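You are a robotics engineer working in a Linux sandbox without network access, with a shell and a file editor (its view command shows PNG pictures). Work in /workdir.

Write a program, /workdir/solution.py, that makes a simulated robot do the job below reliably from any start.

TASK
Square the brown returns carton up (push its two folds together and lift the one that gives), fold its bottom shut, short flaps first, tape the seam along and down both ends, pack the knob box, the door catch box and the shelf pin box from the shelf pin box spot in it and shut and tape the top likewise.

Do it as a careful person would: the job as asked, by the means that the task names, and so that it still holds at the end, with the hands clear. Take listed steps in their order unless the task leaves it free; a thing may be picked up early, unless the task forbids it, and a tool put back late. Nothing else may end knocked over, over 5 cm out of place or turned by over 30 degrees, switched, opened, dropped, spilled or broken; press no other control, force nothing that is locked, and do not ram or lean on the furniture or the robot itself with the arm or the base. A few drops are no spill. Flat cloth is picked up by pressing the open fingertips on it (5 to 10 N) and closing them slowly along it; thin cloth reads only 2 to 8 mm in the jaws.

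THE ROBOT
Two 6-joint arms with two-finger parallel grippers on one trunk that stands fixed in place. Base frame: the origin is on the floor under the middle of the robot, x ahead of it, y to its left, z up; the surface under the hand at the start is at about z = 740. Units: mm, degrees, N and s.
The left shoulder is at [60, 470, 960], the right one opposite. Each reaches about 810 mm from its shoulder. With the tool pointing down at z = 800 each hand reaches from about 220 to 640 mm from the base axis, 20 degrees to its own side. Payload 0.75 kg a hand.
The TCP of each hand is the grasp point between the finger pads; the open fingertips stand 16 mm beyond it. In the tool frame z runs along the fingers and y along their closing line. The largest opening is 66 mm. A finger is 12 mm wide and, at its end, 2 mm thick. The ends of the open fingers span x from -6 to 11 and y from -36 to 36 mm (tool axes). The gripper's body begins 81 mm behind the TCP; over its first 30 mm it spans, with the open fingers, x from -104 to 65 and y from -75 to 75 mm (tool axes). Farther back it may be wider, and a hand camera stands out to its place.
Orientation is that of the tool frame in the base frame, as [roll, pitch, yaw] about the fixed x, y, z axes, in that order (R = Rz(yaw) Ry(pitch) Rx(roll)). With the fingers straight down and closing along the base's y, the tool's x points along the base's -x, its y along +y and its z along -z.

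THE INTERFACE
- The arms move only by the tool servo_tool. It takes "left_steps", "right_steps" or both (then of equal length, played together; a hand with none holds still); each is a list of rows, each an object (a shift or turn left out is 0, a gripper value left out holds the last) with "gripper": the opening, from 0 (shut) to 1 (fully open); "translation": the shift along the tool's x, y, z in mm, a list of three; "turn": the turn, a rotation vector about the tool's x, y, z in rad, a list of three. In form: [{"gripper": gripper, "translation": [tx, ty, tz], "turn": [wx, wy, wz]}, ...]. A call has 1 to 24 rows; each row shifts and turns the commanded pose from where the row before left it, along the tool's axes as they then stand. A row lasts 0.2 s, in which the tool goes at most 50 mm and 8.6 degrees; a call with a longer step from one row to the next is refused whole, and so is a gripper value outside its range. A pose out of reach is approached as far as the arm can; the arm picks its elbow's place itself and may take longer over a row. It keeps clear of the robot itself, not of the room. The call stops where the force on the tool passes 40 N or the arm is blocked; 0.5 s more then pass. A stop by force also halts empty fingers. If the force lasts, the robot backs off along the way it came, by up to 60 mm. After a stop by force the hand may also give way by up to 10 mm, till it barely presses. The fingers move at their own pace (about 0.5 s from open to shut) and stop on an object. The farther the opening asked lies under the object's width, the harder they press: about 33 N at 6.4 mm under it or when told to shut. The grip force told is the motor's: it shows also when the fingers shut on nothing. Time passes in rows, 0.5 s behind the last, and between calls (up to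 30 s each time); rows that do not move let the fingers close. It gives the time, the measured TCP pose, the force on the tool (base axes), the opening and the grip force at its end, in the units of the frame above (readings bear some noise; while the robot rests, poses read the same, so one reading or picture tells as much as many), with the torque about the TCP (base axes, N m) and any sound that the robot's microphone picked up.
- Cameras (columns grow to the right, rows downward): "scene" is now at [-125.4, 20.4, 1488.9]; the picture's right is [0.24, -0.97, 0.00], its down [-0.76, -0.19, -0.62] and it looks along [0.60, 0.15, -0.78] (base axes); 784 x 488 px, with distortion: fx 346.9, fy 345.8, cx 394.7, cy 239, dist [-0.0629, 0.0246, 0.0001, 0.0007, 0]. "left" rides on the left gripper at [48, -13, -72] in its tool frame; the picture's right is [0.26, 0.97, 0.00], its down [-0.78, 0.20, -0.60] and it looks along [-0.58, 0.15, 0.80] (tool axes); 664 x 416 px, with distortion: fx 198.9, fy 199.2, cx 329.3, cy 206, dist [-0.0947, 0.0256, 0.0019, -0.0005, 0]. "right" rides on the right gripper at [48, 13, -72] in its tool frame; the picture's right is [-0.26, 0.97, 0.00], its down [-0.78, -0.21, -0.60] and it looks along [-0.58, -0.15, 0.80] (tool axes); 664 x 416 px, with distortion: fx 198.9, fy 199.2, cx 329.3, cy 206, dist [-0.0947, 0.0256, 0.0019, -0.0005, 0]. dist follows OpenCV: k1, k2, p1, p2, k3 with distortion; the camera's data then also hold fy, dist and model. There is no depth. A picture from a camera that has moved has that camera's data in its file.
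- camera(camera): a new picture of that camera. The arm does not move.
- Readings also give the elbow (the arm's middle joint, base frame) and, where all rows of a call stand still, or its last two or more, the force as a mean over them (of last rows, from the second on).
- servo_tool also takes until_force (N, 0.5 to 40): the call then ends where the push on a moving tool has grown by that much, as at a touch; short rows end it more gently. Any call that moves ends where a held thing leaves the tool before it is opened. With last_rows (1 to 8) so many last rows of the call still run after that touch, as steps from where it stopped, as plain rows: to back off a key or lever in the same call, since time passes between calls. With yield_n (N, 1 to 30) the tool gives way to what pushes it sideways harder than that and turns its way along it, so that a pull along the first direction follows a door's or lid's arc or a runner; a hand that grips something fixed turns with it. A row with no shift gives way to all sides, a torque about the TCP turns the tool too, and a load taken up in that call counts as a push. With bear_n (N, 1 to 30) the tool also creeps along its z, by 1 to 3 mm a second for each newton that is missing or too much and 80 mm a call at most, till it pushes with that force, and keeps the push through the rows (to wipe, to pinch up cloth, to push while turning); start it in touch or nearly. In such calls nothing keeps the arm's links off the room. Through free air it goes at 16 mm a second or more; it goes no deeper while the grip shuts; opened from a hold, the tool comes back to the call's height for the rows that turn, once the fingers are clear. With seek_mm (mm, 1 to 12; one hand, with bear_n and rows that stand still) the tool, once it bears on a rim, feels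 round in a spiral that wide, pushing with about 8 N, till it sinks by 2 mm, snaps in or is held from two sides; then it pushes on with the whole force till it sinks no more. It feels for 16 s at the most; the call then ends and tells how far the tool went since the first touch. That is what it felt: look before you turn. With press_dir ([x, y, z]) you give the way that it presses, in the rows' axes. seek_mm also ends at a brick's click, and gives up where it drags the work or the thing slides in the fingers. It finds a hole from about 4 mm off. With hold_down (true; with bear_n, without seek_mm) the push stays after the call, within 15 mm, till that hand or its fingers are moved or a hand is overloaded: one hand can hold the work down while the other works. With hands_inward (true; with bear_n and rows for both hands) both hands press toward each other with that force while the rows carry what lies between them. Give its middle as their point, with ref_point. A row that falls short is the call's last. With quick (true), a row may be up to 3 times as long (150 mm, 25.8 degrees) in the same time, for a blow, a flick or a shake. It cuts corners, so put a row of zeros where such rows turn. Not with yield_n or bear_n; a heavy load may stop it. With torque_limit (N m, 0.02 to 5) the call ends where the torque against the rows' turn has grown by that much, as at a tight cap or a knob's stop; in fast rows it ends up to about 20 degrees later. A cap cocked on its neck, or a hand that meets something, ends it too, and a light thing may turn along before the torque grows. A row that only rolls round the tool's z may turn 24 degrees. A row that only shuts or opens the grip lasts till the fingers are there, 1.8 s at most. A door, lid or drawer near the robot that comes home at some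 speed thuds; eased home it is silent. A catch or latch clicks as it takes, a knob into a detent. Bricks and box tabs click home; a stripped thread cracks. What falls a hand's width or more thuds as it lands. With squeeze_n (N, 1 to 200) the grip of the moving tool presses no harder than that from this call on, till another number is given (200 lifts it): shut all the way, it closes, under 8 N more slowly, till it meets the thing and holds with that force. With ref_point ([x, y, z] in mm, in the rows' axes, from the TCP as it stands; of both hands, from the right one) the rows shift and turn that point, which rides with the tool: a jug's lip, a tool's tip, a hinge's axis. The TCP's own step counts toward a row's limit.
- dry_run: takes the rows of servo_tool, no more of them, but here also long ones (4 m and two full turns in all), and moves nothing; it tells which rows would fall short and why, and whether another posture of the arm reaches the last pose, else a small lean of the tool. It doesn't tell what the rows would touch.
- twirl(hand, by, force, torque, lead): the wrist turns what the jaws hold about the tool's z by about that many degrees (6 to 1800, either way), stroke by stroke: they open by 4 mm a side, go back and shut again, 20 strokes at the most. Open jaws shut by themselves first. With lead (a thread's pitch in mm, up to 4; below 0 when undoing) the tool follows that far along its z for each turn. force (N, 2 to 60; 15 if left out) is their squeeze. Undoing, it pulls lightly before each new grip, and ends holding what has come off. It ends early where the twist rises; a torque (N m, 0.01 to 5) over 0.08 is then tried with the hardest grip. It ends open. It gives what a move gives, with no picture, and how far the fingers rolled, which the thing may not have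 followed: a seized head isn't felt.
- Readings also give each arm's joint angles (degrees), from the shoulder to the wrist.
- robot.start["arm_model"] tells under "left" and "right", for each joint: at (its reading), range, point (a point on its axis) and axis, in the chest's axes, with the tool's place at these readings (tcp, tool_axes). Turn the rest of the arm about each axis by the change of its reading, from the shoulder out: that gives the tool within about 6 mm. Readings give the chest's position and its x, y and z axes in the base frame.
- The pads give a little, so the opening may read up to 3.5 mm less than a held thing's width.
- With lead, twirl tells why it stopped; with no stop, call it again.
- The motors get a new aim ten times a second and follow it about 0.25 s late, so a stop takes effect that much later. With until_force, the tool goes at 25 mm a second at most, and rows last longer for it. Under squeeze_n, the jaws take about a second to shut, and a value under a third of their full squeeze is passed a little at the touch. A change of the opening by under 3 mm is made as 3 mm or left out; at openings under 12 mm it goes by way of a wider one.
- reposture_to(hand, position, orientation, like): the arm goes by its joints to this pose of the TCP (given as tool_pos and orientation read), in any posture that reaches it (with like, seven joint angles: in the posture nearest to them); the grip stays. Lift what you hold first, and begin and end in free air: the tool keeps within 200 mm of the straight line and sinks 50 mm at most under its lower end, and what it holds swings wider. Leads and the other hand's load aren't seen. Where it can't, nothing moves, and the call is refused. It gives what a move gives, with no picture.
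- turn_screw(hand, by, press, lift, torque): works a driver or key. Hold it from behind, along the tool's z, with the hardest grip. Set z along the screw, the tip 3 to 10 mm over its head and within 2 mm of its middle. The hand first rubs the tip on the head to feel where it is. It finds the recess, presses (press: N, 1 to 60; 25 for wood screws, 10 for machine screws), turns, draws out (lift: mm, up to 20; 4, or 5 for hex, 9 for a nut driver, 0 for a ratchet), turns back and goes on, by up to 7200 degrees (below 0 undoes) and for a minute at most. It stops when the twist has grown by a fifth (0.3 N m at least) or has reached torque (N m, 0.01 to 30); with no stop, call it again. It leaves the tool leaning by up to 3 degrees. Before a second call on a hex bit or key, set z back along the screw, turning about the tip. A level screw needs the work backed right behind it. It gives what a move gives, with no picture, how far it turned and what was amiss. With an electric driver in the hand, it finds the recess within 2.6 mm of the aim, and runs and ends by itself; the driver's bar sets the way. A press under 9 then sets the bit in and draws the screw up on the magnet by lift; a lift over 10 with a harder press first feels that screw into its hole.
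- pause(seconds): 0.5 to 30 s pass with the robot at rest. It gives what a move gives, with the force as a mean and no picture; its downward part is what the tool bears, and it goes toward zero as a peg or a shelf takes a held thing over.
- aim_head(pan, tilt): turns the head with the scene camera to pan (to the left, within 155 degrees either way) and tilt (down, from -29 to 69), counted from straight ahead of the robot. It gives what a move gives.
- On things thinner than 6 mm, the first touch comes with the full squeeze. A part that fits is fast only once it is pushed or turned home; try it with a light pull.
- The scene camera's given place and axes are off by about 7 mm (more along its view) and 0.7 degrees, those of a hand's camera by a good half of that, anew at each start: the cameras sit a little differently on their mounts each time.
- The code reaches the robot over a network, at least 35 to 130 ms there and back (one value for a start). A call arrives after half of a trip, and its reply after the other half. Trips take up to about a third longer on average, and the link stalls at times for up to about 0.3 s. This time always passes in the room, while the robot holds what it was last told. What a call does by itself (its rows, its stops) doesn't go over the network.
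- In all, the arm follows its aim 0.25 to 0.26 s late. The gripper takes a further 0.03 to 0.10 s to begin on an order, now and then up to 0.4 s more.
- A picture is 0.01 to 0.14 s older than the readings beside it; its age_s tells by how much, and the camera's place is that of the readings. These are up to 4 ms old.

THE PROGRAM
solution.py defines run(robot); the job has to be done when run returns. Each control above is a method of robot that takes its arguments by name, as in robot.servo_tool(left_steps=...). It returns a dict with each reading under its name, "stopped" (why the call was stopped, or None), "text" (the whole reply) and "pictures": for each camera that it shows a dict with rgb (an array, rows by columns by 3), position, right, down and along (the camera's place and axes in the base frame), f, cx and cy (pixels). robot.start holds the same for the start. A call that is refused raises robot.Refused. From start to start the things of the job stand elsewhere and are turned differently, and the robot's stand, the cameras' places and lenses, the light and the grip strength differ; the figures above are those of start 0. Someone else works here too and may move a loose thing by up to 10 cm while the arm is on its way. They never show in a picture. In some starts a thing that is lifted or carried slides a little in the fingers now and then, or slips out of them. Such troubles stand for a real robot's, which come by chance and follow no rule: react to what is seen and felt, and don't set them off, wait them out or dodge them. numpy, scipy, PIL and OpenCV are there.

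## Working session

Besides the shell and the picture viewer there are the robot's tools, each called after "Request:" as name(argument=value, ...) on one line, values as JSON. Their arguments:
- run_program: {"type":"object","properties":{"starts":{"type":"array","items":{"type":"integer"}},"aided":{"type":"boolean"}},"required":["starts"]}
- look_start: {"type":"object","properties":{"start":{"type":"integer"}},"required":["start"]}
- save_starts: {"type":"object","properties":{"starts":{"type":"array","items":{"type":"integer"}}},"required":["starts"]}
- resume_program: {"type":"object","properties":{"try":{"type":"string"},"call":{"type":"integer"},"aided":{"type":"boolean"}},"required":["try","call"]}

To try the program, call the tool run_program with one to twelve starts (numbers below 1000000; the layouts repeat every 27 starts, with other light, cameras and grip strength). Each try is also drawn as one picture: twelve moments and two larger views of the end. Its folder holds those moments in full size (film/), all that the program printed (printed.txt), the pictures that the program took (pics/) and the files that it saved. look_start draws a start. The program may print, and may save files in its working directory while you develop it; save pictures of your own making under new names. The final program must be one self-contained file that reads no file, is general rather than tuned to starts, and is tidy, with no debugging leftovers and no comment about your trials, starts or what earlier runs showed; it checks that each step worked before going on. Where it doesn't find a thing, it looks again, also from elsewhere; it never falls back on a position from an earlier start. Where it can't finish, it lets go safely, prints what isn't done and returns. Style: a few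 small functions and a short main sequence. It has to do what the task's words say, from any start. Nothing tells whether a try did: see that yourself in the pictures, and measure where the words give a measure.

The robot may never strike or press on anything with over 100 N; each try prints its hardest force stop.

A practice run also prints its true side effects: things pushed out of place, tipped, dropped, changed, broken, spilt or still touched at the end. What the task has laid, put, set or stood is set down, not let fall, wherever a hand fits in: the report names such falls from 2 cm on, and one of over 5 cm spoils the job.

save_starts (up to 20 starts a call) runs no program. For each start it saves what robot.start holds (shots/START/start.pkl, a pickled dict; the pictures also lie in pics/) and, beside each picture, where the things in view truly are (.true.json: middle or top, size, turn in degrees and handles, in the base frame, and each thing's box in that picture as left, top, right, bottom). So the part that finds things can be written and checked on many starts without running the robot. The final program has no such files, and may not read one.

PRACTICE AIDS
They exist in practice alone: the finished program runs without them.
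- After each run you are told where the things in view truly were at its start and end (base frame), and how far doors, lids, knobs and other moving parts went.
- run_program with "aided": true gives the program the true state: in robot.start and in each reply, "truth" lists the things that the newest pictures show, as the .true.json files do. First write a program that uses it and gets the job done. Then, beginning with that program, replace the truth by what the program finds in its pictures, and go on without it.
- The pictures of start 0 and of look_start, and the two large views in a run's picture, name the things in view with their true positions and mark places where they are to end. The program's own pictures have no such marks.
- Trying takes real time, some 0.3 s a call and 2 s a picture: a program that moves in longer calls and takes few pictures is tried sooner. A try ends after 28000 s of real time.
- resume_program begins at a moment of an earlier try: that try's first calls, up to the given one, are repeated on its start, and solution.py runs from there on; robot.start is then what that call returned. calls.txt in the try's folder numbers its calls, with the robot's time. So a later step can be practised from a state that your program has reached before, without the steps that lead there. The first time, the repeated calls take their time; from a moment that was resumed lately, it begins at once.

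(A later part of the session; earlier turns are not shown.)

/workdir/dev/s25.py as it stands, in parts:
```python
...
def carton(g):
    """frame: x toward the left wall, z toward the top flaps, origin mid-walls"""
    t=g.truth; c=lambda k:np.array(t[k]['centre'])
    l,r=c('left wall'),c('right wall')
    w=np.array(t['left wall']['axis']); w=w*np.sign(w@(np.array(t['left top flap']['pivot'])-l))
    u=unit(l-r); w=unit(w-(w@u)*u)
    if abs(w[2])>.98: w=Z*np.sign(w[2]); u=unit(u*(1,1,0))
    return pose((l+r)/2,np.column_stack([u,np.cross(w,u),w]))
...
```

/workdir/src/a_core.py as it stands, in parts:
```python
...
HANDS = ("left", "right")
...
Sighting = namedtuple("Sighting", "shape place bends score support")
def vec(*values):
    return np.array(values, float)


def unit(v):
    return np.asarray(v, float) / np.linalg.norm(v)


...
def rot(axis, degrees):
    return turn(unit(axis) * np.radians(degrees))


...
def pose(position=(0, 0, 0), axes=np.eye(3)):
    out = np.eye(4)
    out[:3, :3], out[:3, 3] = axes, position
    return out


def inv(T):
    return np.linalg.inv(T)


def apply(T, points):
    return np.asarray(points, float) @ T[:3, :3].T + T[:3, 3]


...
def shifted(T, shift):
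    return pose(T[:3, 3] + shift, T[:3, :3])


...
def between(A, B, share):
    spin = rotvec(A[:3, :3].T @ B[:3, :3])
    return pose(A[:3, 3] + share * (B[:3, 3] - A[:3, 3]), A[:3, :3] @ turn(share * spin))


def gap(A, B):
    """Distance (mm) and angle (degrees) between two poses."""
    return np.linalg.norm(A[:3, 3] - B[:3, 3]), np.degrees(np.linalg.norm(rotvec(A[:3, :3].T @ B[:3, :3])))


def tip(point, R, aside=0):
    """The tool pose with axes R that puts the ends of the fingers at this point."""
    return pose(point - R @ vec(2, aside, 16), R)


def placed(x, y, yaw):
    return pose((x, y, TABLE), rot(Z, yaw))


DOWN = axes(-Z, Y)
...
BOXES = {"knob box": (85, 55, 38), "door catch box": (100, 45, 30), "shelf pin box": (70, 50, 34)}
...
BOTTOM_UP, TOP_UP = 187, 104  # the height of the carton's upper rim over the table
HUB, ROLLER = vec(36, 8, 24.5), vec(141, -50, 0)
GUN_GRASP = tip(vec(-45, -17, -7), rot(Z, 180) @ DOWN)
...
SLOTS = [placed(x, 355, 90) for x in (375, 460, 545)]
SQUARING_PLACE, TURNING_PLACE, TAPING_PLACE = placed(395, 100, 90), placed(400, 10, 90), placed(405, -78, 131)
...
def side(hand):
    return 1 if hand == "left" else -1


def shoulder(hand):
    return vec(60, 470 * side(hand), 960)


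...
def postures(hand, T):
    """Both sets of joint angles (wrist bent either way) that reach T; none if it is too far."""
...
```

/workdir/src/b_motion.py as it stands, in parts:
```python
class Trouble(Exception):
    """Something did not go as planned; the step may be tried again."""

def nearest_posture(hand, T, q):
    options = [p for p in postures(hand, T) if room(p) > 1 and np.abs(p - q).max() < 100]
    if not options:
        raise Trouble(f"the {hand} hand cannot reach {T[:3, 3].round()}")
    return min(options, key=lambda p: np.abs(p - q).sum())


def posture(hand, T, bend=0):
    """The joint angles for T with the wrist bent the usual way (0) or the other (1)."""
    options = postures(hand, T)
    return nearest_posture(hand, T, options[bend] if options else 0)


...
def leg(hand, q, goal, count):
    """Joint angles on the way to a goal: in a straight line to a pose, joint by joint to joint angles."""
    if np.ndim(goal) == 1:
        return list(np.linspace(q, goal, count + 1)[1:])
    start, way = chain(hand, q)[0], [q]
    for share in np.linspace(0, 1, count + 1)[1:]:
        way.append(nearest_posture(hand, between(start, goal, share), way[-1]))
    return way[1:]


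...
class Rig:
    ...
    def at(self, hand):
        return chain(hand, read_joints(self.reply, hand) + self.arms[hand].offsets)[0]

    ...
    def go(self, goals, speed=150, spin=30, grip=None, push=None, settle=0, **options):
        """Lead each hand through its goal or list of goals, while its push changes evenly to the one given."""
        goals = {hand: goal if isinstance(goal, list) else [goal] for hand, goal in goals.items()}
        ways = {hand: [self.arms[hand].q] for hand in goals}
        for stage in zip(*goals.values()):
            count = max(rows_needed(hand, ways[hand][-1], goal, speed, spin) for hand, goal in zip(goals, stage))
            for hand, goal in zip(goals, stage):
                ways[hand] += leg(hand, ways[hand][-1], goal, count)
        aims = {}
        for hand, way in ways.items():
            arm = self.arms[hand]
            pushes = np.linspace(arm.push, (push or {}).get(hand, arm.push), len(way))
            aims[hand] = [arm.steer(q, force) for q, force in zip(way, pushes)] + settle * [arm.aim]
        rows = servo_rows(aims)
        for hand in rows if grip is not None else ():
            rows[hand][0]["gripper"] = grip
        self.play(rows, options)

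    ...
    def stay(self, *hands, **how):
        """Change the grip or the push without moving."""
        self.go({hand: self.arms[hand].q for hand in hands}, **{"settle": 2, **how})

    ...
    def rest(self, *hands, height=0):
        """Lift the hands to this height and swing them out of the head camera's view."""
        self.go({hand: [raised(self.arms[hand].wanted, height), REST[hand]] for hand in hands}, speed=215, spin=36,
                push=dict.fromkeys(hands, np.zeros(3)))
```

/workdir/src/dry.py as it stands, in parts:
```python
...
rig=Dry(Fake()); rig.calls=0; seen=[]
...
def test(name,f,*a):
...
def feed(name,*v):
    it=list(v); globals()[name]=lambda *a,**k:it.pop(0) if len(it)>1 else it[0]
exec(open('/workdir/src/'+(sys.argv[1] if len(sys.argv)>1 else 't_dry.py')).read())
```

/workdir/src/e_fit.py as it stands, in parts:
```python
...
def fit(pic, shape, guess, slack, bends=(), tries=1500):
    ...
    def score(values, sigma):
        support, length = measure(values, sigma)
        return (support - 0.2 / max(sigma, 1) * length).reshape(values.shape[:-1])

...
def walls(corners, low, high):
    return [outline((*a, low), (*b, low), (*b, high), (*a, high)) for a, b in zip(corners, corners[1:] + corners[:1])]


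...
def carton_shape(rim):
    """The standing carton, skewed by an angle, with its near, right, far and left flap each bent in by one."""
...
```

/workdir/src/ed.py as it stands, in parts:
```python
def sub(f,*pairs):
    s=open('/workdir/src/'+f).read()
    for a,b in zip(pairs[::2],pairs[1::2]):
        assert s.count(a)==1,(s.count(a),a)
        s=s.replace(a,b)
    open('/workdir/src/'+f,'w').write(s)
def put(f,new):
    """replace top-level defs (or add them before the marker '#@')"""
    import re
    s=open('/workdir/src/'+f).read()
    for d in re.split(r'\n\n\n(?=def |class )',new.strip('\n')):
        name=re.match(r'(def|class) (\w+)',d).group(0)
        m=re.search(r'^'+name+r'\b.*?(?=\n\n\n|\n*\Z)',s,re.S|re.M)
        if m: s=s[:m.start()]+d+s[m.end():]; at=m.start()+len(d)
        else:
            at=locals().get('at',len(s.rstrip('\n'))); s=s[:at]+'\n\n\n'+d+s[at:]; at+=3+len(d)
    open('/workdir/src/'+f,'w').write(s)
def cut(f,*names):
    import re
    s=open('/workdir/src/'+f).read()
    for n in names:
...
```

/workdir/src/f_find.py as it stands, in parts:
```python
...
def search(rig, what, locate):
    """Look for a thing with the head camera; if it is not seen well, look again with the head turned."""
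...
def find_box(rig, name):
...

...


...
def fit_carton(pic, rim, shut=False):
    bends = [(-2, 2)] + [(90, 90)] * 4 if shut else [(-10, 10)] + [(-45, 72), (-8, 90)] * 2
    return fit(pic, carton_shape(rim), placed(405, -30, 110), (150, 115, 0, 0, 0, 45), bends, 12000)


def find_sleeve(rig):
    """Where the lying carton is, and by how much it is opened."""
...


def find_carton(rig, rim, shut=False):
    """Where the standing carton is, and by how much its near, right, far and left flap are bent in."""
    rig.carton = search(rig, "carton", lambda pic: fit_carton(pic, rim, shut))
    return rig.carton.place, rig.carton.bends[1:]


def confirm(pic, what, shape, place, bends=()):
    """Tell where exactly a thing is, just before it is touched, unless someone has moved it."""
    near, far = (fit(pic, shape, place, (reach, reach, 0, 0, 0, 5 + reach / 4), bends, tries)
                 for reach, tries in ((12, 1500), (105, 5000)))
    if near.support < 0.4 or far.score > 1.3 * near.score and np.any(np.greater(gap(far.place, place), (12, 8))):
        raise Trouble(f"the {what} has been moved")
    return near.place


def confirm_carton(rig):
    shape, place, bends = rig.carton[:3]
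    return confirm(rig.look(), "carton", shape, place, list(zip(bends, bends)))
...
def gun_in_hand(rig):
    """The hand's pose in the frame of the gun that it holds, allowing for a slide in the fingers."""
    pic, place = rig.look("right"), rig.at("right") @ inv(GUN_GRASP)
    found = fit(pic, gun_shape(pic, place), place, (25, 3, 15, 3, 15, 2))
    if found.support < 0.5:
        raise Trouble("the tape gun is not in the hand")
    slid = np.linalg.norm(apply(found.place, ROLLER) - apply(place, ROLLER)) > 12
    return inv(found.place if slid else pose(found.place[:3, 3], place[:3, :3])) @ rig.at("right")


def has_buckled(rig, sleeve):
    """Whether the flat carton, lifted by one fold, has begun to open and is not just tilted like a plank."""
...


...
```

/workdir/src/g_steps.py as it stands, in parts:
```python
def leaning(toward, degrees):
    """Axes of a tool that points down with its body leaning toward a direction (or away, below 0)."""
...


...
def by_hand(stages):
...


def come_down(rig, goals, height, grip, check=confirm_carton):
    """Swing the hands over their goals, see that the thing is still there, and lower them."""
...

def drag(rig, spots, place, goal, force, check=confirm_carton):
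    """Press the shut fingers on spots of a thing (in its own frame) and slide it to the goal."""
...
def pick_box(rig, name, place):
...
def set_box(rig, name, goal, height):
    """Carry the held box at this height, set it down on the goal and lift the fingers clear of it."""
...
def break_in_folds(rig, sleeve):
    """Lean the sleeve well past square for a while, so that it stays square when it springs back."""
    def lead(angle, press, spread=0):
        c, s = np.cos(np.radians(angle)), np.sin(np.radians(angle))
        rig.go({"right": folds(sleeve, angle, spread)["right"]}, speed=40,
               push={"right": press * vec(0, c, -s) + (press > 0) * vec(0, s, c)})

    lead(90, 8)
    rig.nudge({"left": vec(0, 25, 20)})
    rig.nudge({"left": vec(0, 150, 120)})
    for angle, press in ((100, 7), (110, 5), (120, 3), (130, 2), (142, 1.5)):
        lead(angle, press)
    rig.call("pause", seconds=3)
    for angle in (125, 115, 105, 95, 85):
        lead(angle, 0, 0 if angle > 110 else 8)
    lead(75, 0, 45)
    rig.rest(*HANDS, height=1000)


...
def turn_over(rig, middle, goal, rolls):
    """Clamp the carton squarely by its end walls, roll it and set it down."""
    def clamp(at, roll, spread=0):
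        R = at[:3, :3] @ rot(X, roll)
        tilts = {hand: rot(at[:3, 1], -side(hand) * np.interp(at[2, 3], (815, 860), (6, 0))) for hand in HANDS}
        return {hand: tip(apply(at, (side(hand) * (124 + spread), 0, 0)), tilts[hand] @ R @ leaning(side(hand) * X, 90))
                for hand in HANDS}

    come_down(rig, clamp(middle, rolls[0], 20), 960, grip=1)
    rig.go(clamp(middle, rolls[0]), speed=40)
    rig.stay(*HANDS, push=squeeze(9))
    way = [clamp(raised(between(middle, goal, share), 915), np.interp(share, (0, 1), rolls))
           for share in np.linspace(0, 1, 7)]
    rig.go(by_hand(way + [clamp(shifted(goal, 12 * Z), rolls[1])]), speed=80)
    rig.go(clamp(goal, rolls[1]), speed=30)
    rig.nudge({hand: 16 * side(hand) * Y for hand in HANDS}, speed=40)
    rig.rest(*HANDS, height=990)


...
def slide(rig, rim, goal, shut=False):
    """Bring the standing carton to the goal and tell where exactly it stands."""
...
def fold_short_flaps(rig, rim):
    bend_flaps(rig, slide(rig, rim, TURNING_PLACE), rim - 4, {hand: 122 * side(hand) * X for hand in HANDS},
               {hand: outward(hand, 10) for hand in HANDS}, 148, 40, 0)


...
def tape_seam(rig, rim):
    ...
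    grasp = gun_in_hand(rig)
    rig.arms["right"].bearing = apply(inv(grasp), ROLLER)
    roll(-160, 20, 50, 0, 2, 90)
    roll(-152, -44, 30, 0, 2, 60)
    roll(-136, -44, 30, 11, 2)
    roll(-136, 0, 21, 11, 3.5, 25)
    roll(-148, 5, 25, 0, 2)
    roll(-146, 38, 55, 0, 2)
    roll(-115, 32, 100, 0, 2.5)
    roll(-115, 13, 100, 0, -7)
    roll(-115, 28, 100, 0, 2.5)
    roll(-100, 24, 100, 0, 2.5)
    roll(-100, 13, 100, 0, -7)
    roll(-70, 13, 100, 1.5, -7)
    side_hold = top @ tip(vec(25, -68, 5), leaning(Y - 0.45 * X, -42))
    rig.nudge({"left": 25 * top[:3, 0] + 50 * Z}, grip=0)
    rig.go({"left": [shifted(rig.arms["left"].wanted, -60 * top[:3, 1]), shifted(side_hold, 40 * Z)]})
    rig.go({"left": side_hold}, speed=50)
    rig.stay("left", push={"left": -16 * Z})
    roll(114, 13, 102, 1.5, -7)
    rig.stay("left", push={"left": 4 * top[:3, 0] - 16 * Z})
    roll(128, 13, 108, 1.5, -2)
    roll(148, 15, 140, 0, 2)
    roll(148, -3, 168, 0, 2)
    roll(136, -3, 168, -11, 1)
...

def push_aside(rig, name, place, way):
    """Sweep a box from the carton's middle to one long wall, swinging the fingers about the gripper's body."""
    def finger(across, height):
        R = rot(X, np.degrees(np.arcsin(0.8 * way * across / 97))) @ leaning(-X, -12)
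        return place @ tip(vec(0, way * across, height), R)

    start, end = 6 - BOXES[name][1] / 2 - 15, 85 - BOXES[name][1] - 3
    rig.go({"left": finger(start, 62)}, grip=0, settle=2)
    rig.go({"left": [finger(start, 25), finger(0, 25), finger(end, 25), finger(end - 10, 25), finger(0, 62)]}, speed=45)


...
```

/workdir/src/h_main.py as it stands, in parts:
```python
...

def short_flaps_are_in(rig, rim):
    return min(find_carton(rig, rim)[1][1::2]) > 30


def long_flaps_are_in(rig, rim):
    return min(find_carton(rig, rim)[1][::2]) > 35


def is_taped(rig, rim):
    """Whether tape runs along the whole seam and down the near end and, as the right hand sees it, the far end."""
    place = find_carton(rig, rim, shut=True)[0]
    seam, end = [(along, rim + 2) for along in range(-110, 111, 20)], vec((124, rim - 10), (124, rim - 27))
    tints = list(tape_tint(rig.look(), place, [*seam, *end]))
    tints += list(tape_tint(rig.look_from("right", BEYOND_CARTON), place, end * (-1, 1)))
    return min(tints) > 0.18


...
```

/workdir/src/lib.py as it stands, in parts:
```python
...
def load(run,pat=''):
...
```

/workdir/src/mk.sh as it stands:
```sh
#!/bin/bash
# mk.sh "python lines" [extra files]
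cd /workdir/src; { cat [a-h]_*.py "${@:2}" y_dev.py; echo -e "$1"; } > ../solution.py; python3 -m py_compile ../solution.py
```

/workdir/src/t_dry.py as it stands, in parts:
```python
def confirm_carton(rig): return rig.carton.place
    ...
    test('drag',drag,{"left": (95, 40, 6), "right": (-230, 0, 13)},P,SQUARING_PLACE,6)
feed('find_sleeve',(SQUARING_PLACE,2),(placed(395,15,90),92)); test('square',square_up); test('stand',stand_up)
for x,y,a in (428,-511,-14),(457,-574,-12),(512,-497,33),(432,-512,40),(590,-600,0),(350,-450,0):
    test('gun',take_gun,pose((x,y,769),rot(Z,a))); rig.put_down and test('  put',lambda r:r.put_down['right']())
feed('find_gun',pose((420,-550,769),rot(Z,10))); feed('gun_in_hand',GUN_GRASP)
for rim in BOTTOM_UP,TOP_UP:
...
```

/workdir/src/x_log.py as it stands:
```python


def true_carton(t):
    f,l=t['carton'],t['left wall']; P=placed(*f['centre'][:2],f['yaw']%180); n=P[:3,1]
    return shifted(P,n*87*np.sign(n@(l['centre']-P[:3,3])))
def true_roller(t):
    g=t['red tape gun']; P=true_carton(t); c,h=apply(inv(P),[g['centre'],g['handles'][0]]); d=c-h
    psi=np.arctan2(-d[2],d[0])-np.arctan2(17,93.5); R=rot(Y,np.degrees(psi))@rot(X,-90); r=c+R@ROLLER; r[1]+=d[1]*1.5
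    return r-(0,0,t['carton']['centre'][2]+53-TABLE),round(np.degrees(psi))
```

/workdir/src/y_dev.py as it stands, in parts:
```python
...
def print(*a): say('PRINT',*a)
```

```bash
cd /workdir/src; cat > /tmp/e.py <<'E'
from ed import *
cut('g_steps.py','push_aside')
put('g_steps.py','''
def folds(sleeve, angle, spread=0, rise=0):
    """Tool poses at the sleeve's two folds when it is opened by this angle; the right jaws straddle theirs."""
    c, s = np.cos(np.radians(angle)), np.sin(np.radians(angle))
    left = vec(120 + spread, 0, 4.5 + max(spread - 5, 0) / 2)
    right = vec(-120 - (170 + spread) * c, 0, 4 + rise + (170 + spread) * s)
    return {"left": tip(apply(sleeve, left), rot(X, 15 * max(c, 0) - 45) @ DOWN, -2),
            "right": tip(apply(sleeve, right), rot(X, 25) @ DOWN, -12)}


def squeeze(force, slope=0):
    return {hand: side(hand) * force * vec(0, -1, slope) for hand in HANDS}


def start_folds(rig, sleeve, rise):
    """Push the flat sleeve's folds together till one gives; if none does, lay it down again."""
    rig.stay(*HANDS, push=squeeze(7))
    rig.go(folds(sleeve, 12, 0, rise), speed=40, push=squeeze(8, 0.07))
    for force in (13, 19, 25):
        rig.stay(*HANDS, push=squeeze(force, 0.08))
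        if has_buckled(rig, sleeve):
            return True
    rig.go(folds(sleeve, 2, 0, rise), speed=40, push=squeeze(6))
    rig.go(folds(sleeve, 2, 14, 8), speed=40, push=squeeze(0))
    rig.rest(*HANDS, height=850)
    return False


def open_sleeve(rig, sleeve, angle):
    """Keep pushing the two folds together and lift the right one till the walls stand upright."""
    for stage, force in ((20, 10), (30, 6), (45, 4), (60, 4), (75, 3), (90, 3)):
        if stage > angle:
            c, s = np.cos(np.radians(stage)), np.sin(np.radians(stage))
            moved = sleeve @ pose(((sleeve[1, 3] - TURNING_PLACE[1, 3]) * (c / np.cos(np.radians(angle)) - 1), 0, 0))
            rig.go(folds(moved, stage), speed=60, push=squeeze(force, 170 * s / (240 + 170 * c)))
    return moved


def fetch_sleeve(rig):
    """Slide the flat sleeve to where both hands reach its folds; tell its place and by how much it is opened."""
    for _ in range(5):
        sleeve, angle = find_sleeve(rig)
        if angle > 12 or np.all(np.less(gap(sleeve, SQUARING_PLACE), (25, 5))):
            return sleeve, min(angle, 85) if angle > 8 else 2
        drag(rig, {"left": (95, 40, 6), "right": (-230, 0, 13)}, sleeve, SQUARING_PLACE, 6)
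    raise Trouble("the carton does not stay where it is put")


def square_up(rig):
    """A flat sleeve gives only to a push right on its creases, so the fingertip is tried at several heights."""
    for rise in (1, 3.5, -1.5):
        sleeve, angle = fetch_sleeve(rig)
        come_down(rig, folds(sleeve, angle, 14, 8), 830 + 170 * np.sin(np.radians(angle)), {"left": 0, "right": 24 / 66})
        rig.go(by_hand([folds(sleeve, angle, spread, rise - angle // 8) for spread in (5, -1)]), speed=30)
        if angle > 8 or start_folds(rig, sleeve, rise):
            break_in_folds(rig, open_sleeve(rig, sleeve, angle))
            return


def turn_top_up(rig):
    roll, middle = find_turned_carton(rig)
    if roll == 0:
        middle = shifted(slide(rig, BOTTOM_UP, TURNING_PLACE, shut=True), TURNED_HEIGHTS[0] * Z)
    if roll != -180:
        turn_over(rig, middle, shifted(TURNING_PLACE, (TURNED_HEIGHTS[-180] + 2) * Z),
                  (roll, -180) if roll > -180 else (-180, -90))


def spread_boxes(rig, place):
    """Open the fingers between the two packed boxes, which slides them to the long walls."""
    over, inside = (place @ tip(vec(0, 2.5, height), leaning(-X, -12)) for height in (62, 24))
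    rig.go({"left": over}, grip=0, settle=6)
    rig.go({"left": inside}, speed=40)
    for opening in (0.35, 0.65, 0.9):
        rig.stay("left", grip=opening)
    rig.stay("left", grip=0.7)


def pack(rig, name):
    """The boxes go in side by side, clear of the short flaps' swing; the last one goes between the others."""
    place, way = slide(rig, TOP_UP, TURNING_PLACE), dict(zip(BOXES, (-1, 1, 0)))[name]
    pick_box(rig, name, find_box(rig, name))
    confirm_carton(rig)
    set_box(rig, name, place @ pose((0, 37 * way or 3, 11 + 4 * abs(way)), rot(X, 10 * way)), 970)
    if way > 0:
        spread_boxes(rig, place)
    rig.rest("left", height=970)
''')
sub('g_steps.py','np.interp(at[2, 3], (815, 860), (6, 0))','np.interp(at[2, 3], (812, 915), (7, 0))','960, grip=1)','960, grip=0.45)','squeeze(9))','squeeze(14))',
'''    lead(90, 8)''','    lead(90, 10)','((100, 7), (110, 5), (120, 3), (130, 2), (142, 1.5))','((100, 10), (110, 8), (120, 6), (130, 4), (139, 3))',
'''    roll(-115, 32, 100, 0, 2.5)
    roll(-115, 13, 100, 0, -7)
    roll(-115, 28, 100, 0, 2.5)
    roll(-100, 24, 100, 0, 2.5)
    roll(-100, 13, 100, 0, -7)
''','''    roll(-112, 32, 100, 0, 2.5)
    roll(-112, 13, 100, 0, -7)
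    roll(-112, 28, 100, 0, 2.5)
    roll(-95, 24, 100, 0, 2.5)
    roll(-95, 13, 100, 0, -7)
''','''[shifted(rig.arms["left"].wanted, -60 * top[:3, 1]), shifted(side_hold, 40 * Z)]''','''[shifted(side_hold, 40 * top[:3, 0] + 45 * Z), shifted(side_hold, 35 * Z)]''')
sub('b_motion.py','rows[hand][0]["gripper"] = grip','rows[hand][0]["gripper"] = grip[hand] if isinstance(grip, dict) else grip')
sub('a_core.py','HUB, ROLLER','TURNED_HEIGHTS = {0: 118, -90: 88, -180: 71, -270: 88}  # of its middle, by how far it is rolled from bottom up\nHUB, ROLLER')
sub('e_fit.py','0.2 / max(sigma, 1) * length','0.55 / max(sigma, 1) ** 2 * length')
put('e_fit.py','''
def turned_shape(roll):
    """The carton with its bottom shut, rolled from bottom up about its middle."""
    panels = carton_shape(TOP_UP)(*np.zeros((5, 1)))
    panels.append(np.stack([wall[:, 0] for wall in panels[:4]], 1))
    return lambda: [(panel - TURNED_HEIGHTS[-180] * Z) @ rot(X, 180 + roll).T for panel in panels]
''')
put('f_find.py','''
def find_carton(rig, rim, shut=False):
    """Where the standing carton is, and by how much its near, right, far and left flap are bent in."""
    rig.carton = search(rig, "carton", lambda pic: fit_carton(pic, rim, shut))
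    return rig.carton.place, rig.carton.bends[1:]


def find_turned_carton(rig):
    """How far the carton with its shut bottom is rolled from bottom up, and where its middle is."""
    def locate(pic):
        return max((fit(pic, shape, shifted(placed(405, -30, 110), TURNED_HEIGHTS[roll] * Z), (150, 115, 0, 0, 0, 45),
                        tries=5000) for shape, roll in rolls.items()), key=lambda found: found.score)

    rolls = {turned_shape(roll): roll for roll in TURNED_HEIGHTS}
    rig.carton = search(rig, "carton", locate)
    return rolls[rig.carton.shape], rig.carton.place
''')
sub('f_find.py','(-8, 90)','(-8, 98)','''    slid = np.linalg.norm(apply(found.place, ROLLER) - apply(place, ROLLER)) > 12
    return inv(found.place if slid else pose(found.place[:3, 3], place[:3, :3])) @ rig.at("right")''','''    slid = np.linalg.norm(apply(found.place, ROLLER) - apply(place, ROLLER)) > 26
    return inv(found.place) @ rig.at("right") if slid else GUN_GRASP''')
put('h_main.py','''
def short_flaps_are_in(rig, rim):
    """They are partly hidden then, so ask whether the picture is explained about as well with them folded."""
    pic = rig.look()
    free = fit_carton(pic, rim)
    bends = [(76, 100) if n in (2, 4) else (bend, bend) for n, bend in enumerate(free.bends)]
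    return fit(pic, free.shape, free.place, (3, 3, 0, 0, 0, 1), bends).score > free.score - 55


def is_top_up(rig):
    return find_turned_carton(rig)[0] == -180
''')
sub('h_main.py','vec((124, rim - 10), (124, rim - 27))','vec(*((124, rim - down) for down in (8, 25, 41)))','> 0.18','> 0.1')
s=open('t_dry.py').read()
s=s[:s.index("feed('find_gun'")]+'''feed('find_gun',pose((420,-550,769),rot(Z,10))); feed('gun_in_hand',GUN_GRASP); feed('find_box',SLOTS[0])
import io,contextlib,re
def worst(name,f,base,*a):
    o=io.StringIO()
    with contextlib.redirect_stdout(o):
        for k in range(0,360,60):
            for t in -5.9,5.9:
                P=base@pose(rot(Z,k)@X*17.9,rot(Z,t)); feed('find_carton',(P,[0]*4)); rig.carton=Sighting(0,P,0,0,0); test(name,f,*a)
    v={}
    for k,x,w in re.findall(r'(\\w+) ([\\d.]+) \\((.*?)\\)',o.getvalue()): v.setdefault(k,[]).append((float(x),w))
    print(name,{k:(max if k in('load','jump','leaflet') else min)(x) for k,x in v.items()},[l for l in o.getvalue().split('\\n') if 'TROU' in l])
for rim in BOTTOM_UP,TOP_UP:
    worst('short',fold_short_flaps,TURNING_PLACE,rim); worst('long',fold_long_flaps,TAPING_PLACE,rim); worst('tape',tape_seam,TAPING_PLACE,rim)
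for r in 0,-90,-270: feed('find_turned_carton',(r,shifted(TURNING_PLACE,88*Z))); worst('flip',turn_top_up,TURNING_PLACE)
worst('splay',splay_flaps,TURNING_PLACE)
for n in BOXES: worst('pack',pack,TURNING_PLACE,n)
'''
open('t_dry.py','w').write(s.replace("feed('find_sleeve'","feed('find_sleeve'"))
E
./py /tmp/e.py && ./mk.sh "del print" && ./dry.py | grep -v '^box\|^gun\|^  put\|^drag' | cut -c1-330; cat > /tmp/s.py <<'E'
from lib import *
import lib
F=fit
def fit(*a,**k): r=F(*a,**k); print('  ',r.place[:2,3].round(),'%.0f %.2f'%r[3:],end=''); return r
lib.fit=fit
class R:
    def __init__(s,p): s.p=p
    def look(s): return s.p
for run in '049_start12','049_start25':
    P=load(run,'flip')
    for p in P[0],P[-1]: print(' ->',find_turned_carton(R(p))[0])
for run,st in (('049_start25','short1'),('049_start25','short2')):
    P=load(run,st)
    for p in P[0],P[-1]: print(' ->',short_flaps_are_in(R(p),187 if st=='short1' else 104))
E
./py /tmp/s.py
```

```text
rest c1: 
square c29: low 758.6 (l open_sleeve) 
stand c9: low 762.5 (l turn_over) 
short {} []
long {'load': (10.6, 'l hover')} ["  TROUBLE the left hand cannot reach [521.   1. 996.] ['test', 'fold_long_flaps', 'bend_flaps', 'come_down', 'hover', 'posture', 'nearest_posture']", "  TROUBLE the left hand cannot reach [538.   5. 996.] ['test', 'fold_long_flaps', 'bend_flaps', 'come_down', 'hover', 'posture', 'nearest_postur
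tape {'load': (10.7, 'r roll'), 'room': (8.8, 'l tape_seam'), 'q5': (3.5, 'r take_gun'), 'leaflet': (668.8, 'r roll'), 'jump': (125.3, 'r test')} ["  TROUBLE the left hand cannot reach [445. -27. 982.] ['test', 'tape_seam', 'go', 'leg', 'nearest_posture']", "  TROUBLE the left hand cannot reach [451.  -8. 987.] ['test', 'tape_se
short {} []
long {'load': (10.8, 'l hover'), 'q5': (11.3, 'r bend_flaps')} ["  TROUBLE the left hand cannot reach [521.   1. 975.] ['test', 'fold_long_flaps', 'bend_flaps', 'come_down', 'hover', 'posture', 'nearest_posture']", "  TROUBLE the left hand cannot reach [538.   5. 975.] ['test', 'fold_long_flaps', 'bend_flaps', 'come_down', 'hove
tape {'load': (11.0, 'l tape_seam'), 'room': (2.4, 'l tape_seam'), 'q5': (3.5, 'r take_gun'), 'jump': (122.3, 'r test'), 'platf': (829.5, 'r roll'), 'leaflet': (668.8, 'r roll')} ["  TROUBLE the left hand cannot reach [463. -24. 899.] ['test', 'tape_seam', 'go', 'leg', 'nearest_posture']", "  TROUBLE the left hand cannot reach [
flip {'low': (759.8, 'l come_down')} []
flip {'low': (761.1, 'r nudge')} []
flip {'low': (750.3, 'l nudge')} []
splay {'load': (11.2, 'l bend_flaps'), 'room': (6.4, 'l bend_flaps'), 'jump': (122.9, 'r test')} ["  TROUBLE the left hand cannot reach [536. -11. 889.] ['test', 'splay_flaps', 'bend_flaps', 'go', 'leg', 'nearest_posture']", "  TROUBLE the left hand cannot reach [542.  -1. 901.] ['test', 'splay_flaps', 'bend_flaps', 'go', 'leg',
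pack {'load': (10.5, 'l set_box'), 'jump': (90.6, 'l test')} ["  TROUBLE the left hand cannot reach [433. -10. 970.] ['test', 'pack', 'set_box', 'go', 'leg', 'nearest_posture']", "  TROUBLE the left hand cannot reach [449.  -1. 970.] ['test', 'pack', 'set_box', 'go', 'leg', 'nearest_posture']", "  TROUBLE the left hand cannot re
pack {'load': (10.3, 'l spread_boxes')} []
pack {'load': (10.3, 'l set_box')} []
   [417. -75.] 698 1.26   [412. -91.] 268 0.83   [418. -75.] 490 0.93   [445. -55.] 173 0.73 -> 0
   [354.   6.] 427 1.06   [334.   9.] 811 1.51   [352.   7.] 187 0.69   [381.  10.] 1099 1.57 -> -270
   [412. -82.] 579 1.15   [408. -92.] 295 0.87   [413. -83.] 343 0.82   [447. -64.] 322 0.88 -> 0
   [403.  10.] 707 1.44   [385.   9.] 669 1.40   [402.   9.] 861 1.26   [431.   9.] 395 0.94 -> -180
   [402.   9.] 1131 1.49   [402.  10.] 951 1.41 -> False
   [402.  11.] 1149 1.59   [402.  12.] 1167 1.60 -> True
   [403.   2.] 1038 1.33   [403.   1.] 652 1.13 -> False
   [403.   2.] 1029 1.45   [404.   2.] 766 1.23 -> False
```

```bash
cd /workdir/src; cat > /tmp/e.py <<'E'
from ed import *
sub('b_motion.py','''def nearest_posture(hand, T, q):
    options = [p for p in postures(hand, T) if''','''def within_reach(hand, T):
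    """T, leaned about the fingertips by a few degrees where the arm would otherwise be stretched straight."""
    wrist = apply(T, -199.7 * Z) - shoulder(hand)
    axis = np.cross(T[:3, 2], unit(wrist))
    lean = np.clip(np.degrees((np.linalg.norm(wrist) - 590) / 216 / np.linalg.norm(axis)), 0, 12)
    return tip(apply(T, (2, 0, 16)), rot(axis, lean) @ T[:3, :3])


def nearest_posture(hand, T, q):
    options = [p for p in postures(hand, T) if''','''    options = postures(hand, T)
    return nearest_posture(hand, T, options''','''    options = postures(hand, within_reach(hand, T))
    return nearest_posture(hand, within_reach(hand, T), options''','nearest_posture(hand, between(start, goal, share), way[-1])','nearest_posture(hand, within_reach(hand, between(start, goal, share)), way[-1])')
sub('g_steps.py','(18, 6)','(20, 6) if shut else (11, 4)','148, 40, 0','154, 40, 0')
put('e_fit.py','''
def turned_shape(roll):
    """The carton with its bottom shut and its top flaps open, rolled from bottom up about its middle."""
    def shape(*flaps):
        panels = carton_shape(TOP_UP)(0 * flaps[0], *flaps)
        panels.append(np.stack([wall[:, 0] for wall in panels[:4]], 1))
        return [(panel - TURNED_HEIGHTS[-180] * Z) @ rot(X, 180 + roll).T for panel in panels]
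    return shape
''')
sub('f_find.py','tries=5000) for shape','[(-7, 7)] * 4, 5000) for shape')
sub('t_dry.py','-5.9,5.9','-3.9,3.9','17.9','10.9')
E
./py /tmp/e.py && ./mk.sh "del print" && ./dry.py | grep -v '^box\|^gun\|^  put\|^drag' | cut -c1-330; ./py /tmp/s.py | head -4
```

```text
rest c1: 
square c29: low 758.6 (l open_sleeve) 
stand c9: low 762.5 (l turn_over) 
short {} []
long {'load': (10.6, 'l hover')} []
tape {'load': (10.6, 'l tape_seam'), 'room': (10.9, 'r put_gun'), 'q5': (3.5, 'r take_gun'), 'leaflet': (654.0, 'r roll')} []
short {} []
long {'load': (10.9, 'l come_down')} []
tape {'load': (10.8, 'l tape_seam'), 'room': (9.3, 'l tape_seam'), 'q5': (3.5, 'r take_gun'), 'jump': (15.7, 'l tape_seam'), 'platf': (829.5, 'r roll'), 'leaflet': (654.0, 'r roll')} []
flip {'low': (759.8, 'l come_down')} []
flip {'low': (761.1, 'r nudge')} []
flip {'low': (750.3, 'l nudge')} []
splay {'load': (11.1, 'l bend_flaps'), 'room': (11.8, 'l bend_flaps')} []
pack {'load': (10.6, 'l set_box')} []
pack {'load': (10.2, 'l spread_boxes')} []
pack {'load': (10.1, 'l set_box')} []
   [416. -75.] 759 1.33   [413. -89.] 518 1.09   [417. -74.] 678 1.08   [445. -62.] 522 1.06 -> 0
   [352.   6.] 615 1.28   [334.   9.] 890 1.60   [353.   3.] 826 1.18   [381.  12.] 1324 1.78 -> -270
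   [411. -81.] 611 1.19   [407. -93.] 524 1.12   [410. -78.] 566 1.00   [448. -63.] 440 1.00 -> 0
   [403.  10.] 829 1.60   [383.   9.] 692 1.40   [400.  11.] 1178 1.51   [435.  10.] 589 1.12 -> -180
```

```bash
cd /workdir/src; cat > /tmp/e.py <<'E'
from ed import *
sub('e_fit.py','''        panels.append(np.stack([wall[:, 0] for wall in panels[:4]], 1))
''','''        bottom = np.stack([wall[:, 0] for wall in panels[:4]], 1)
        panels += [bottom, bottom * (1, 24 / 88, 1)]
''','bottom shut and its top','bottom taped and its top')
sub('f_find.py','rolls.items()), key=lambda found: found.score)','rolls.items()),\n                   key=lambda found: found.score * found.support)')
E
./py /tmp/e.py; ./py /tmp/s.py | head -4;  ./mk.sh "FILM={'roll':24,'lead':24}; LAX=('is_taped',)" x_log.py; ./smoke.py
```

```text
   [416. -75.] 1117 1.48   [414. -89.] 490 0.97   [407. -79.] 593 0.99   [445. -62.] 515 1.06 -> 0
   [341.   6.] 314 0.83   [334.   9.] 786 1.24   [353.  11.] 778 1.15   [381.  10.] 1328 1.78 -> -270
   [412. -82.] 537 1.00   [407. -93.] 507 0.99   [409. -77.] 533 0.95   [447. -63.] 443 1.00 -> 0
   [403.  11.] 564 1.08   [383.   9.] 534 1.05   [400.  10.] 1168 1.51   [435.  11.] 592 1.12 -> -180
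square_up trouble the carton does not stay where it is put
smoke ok
```

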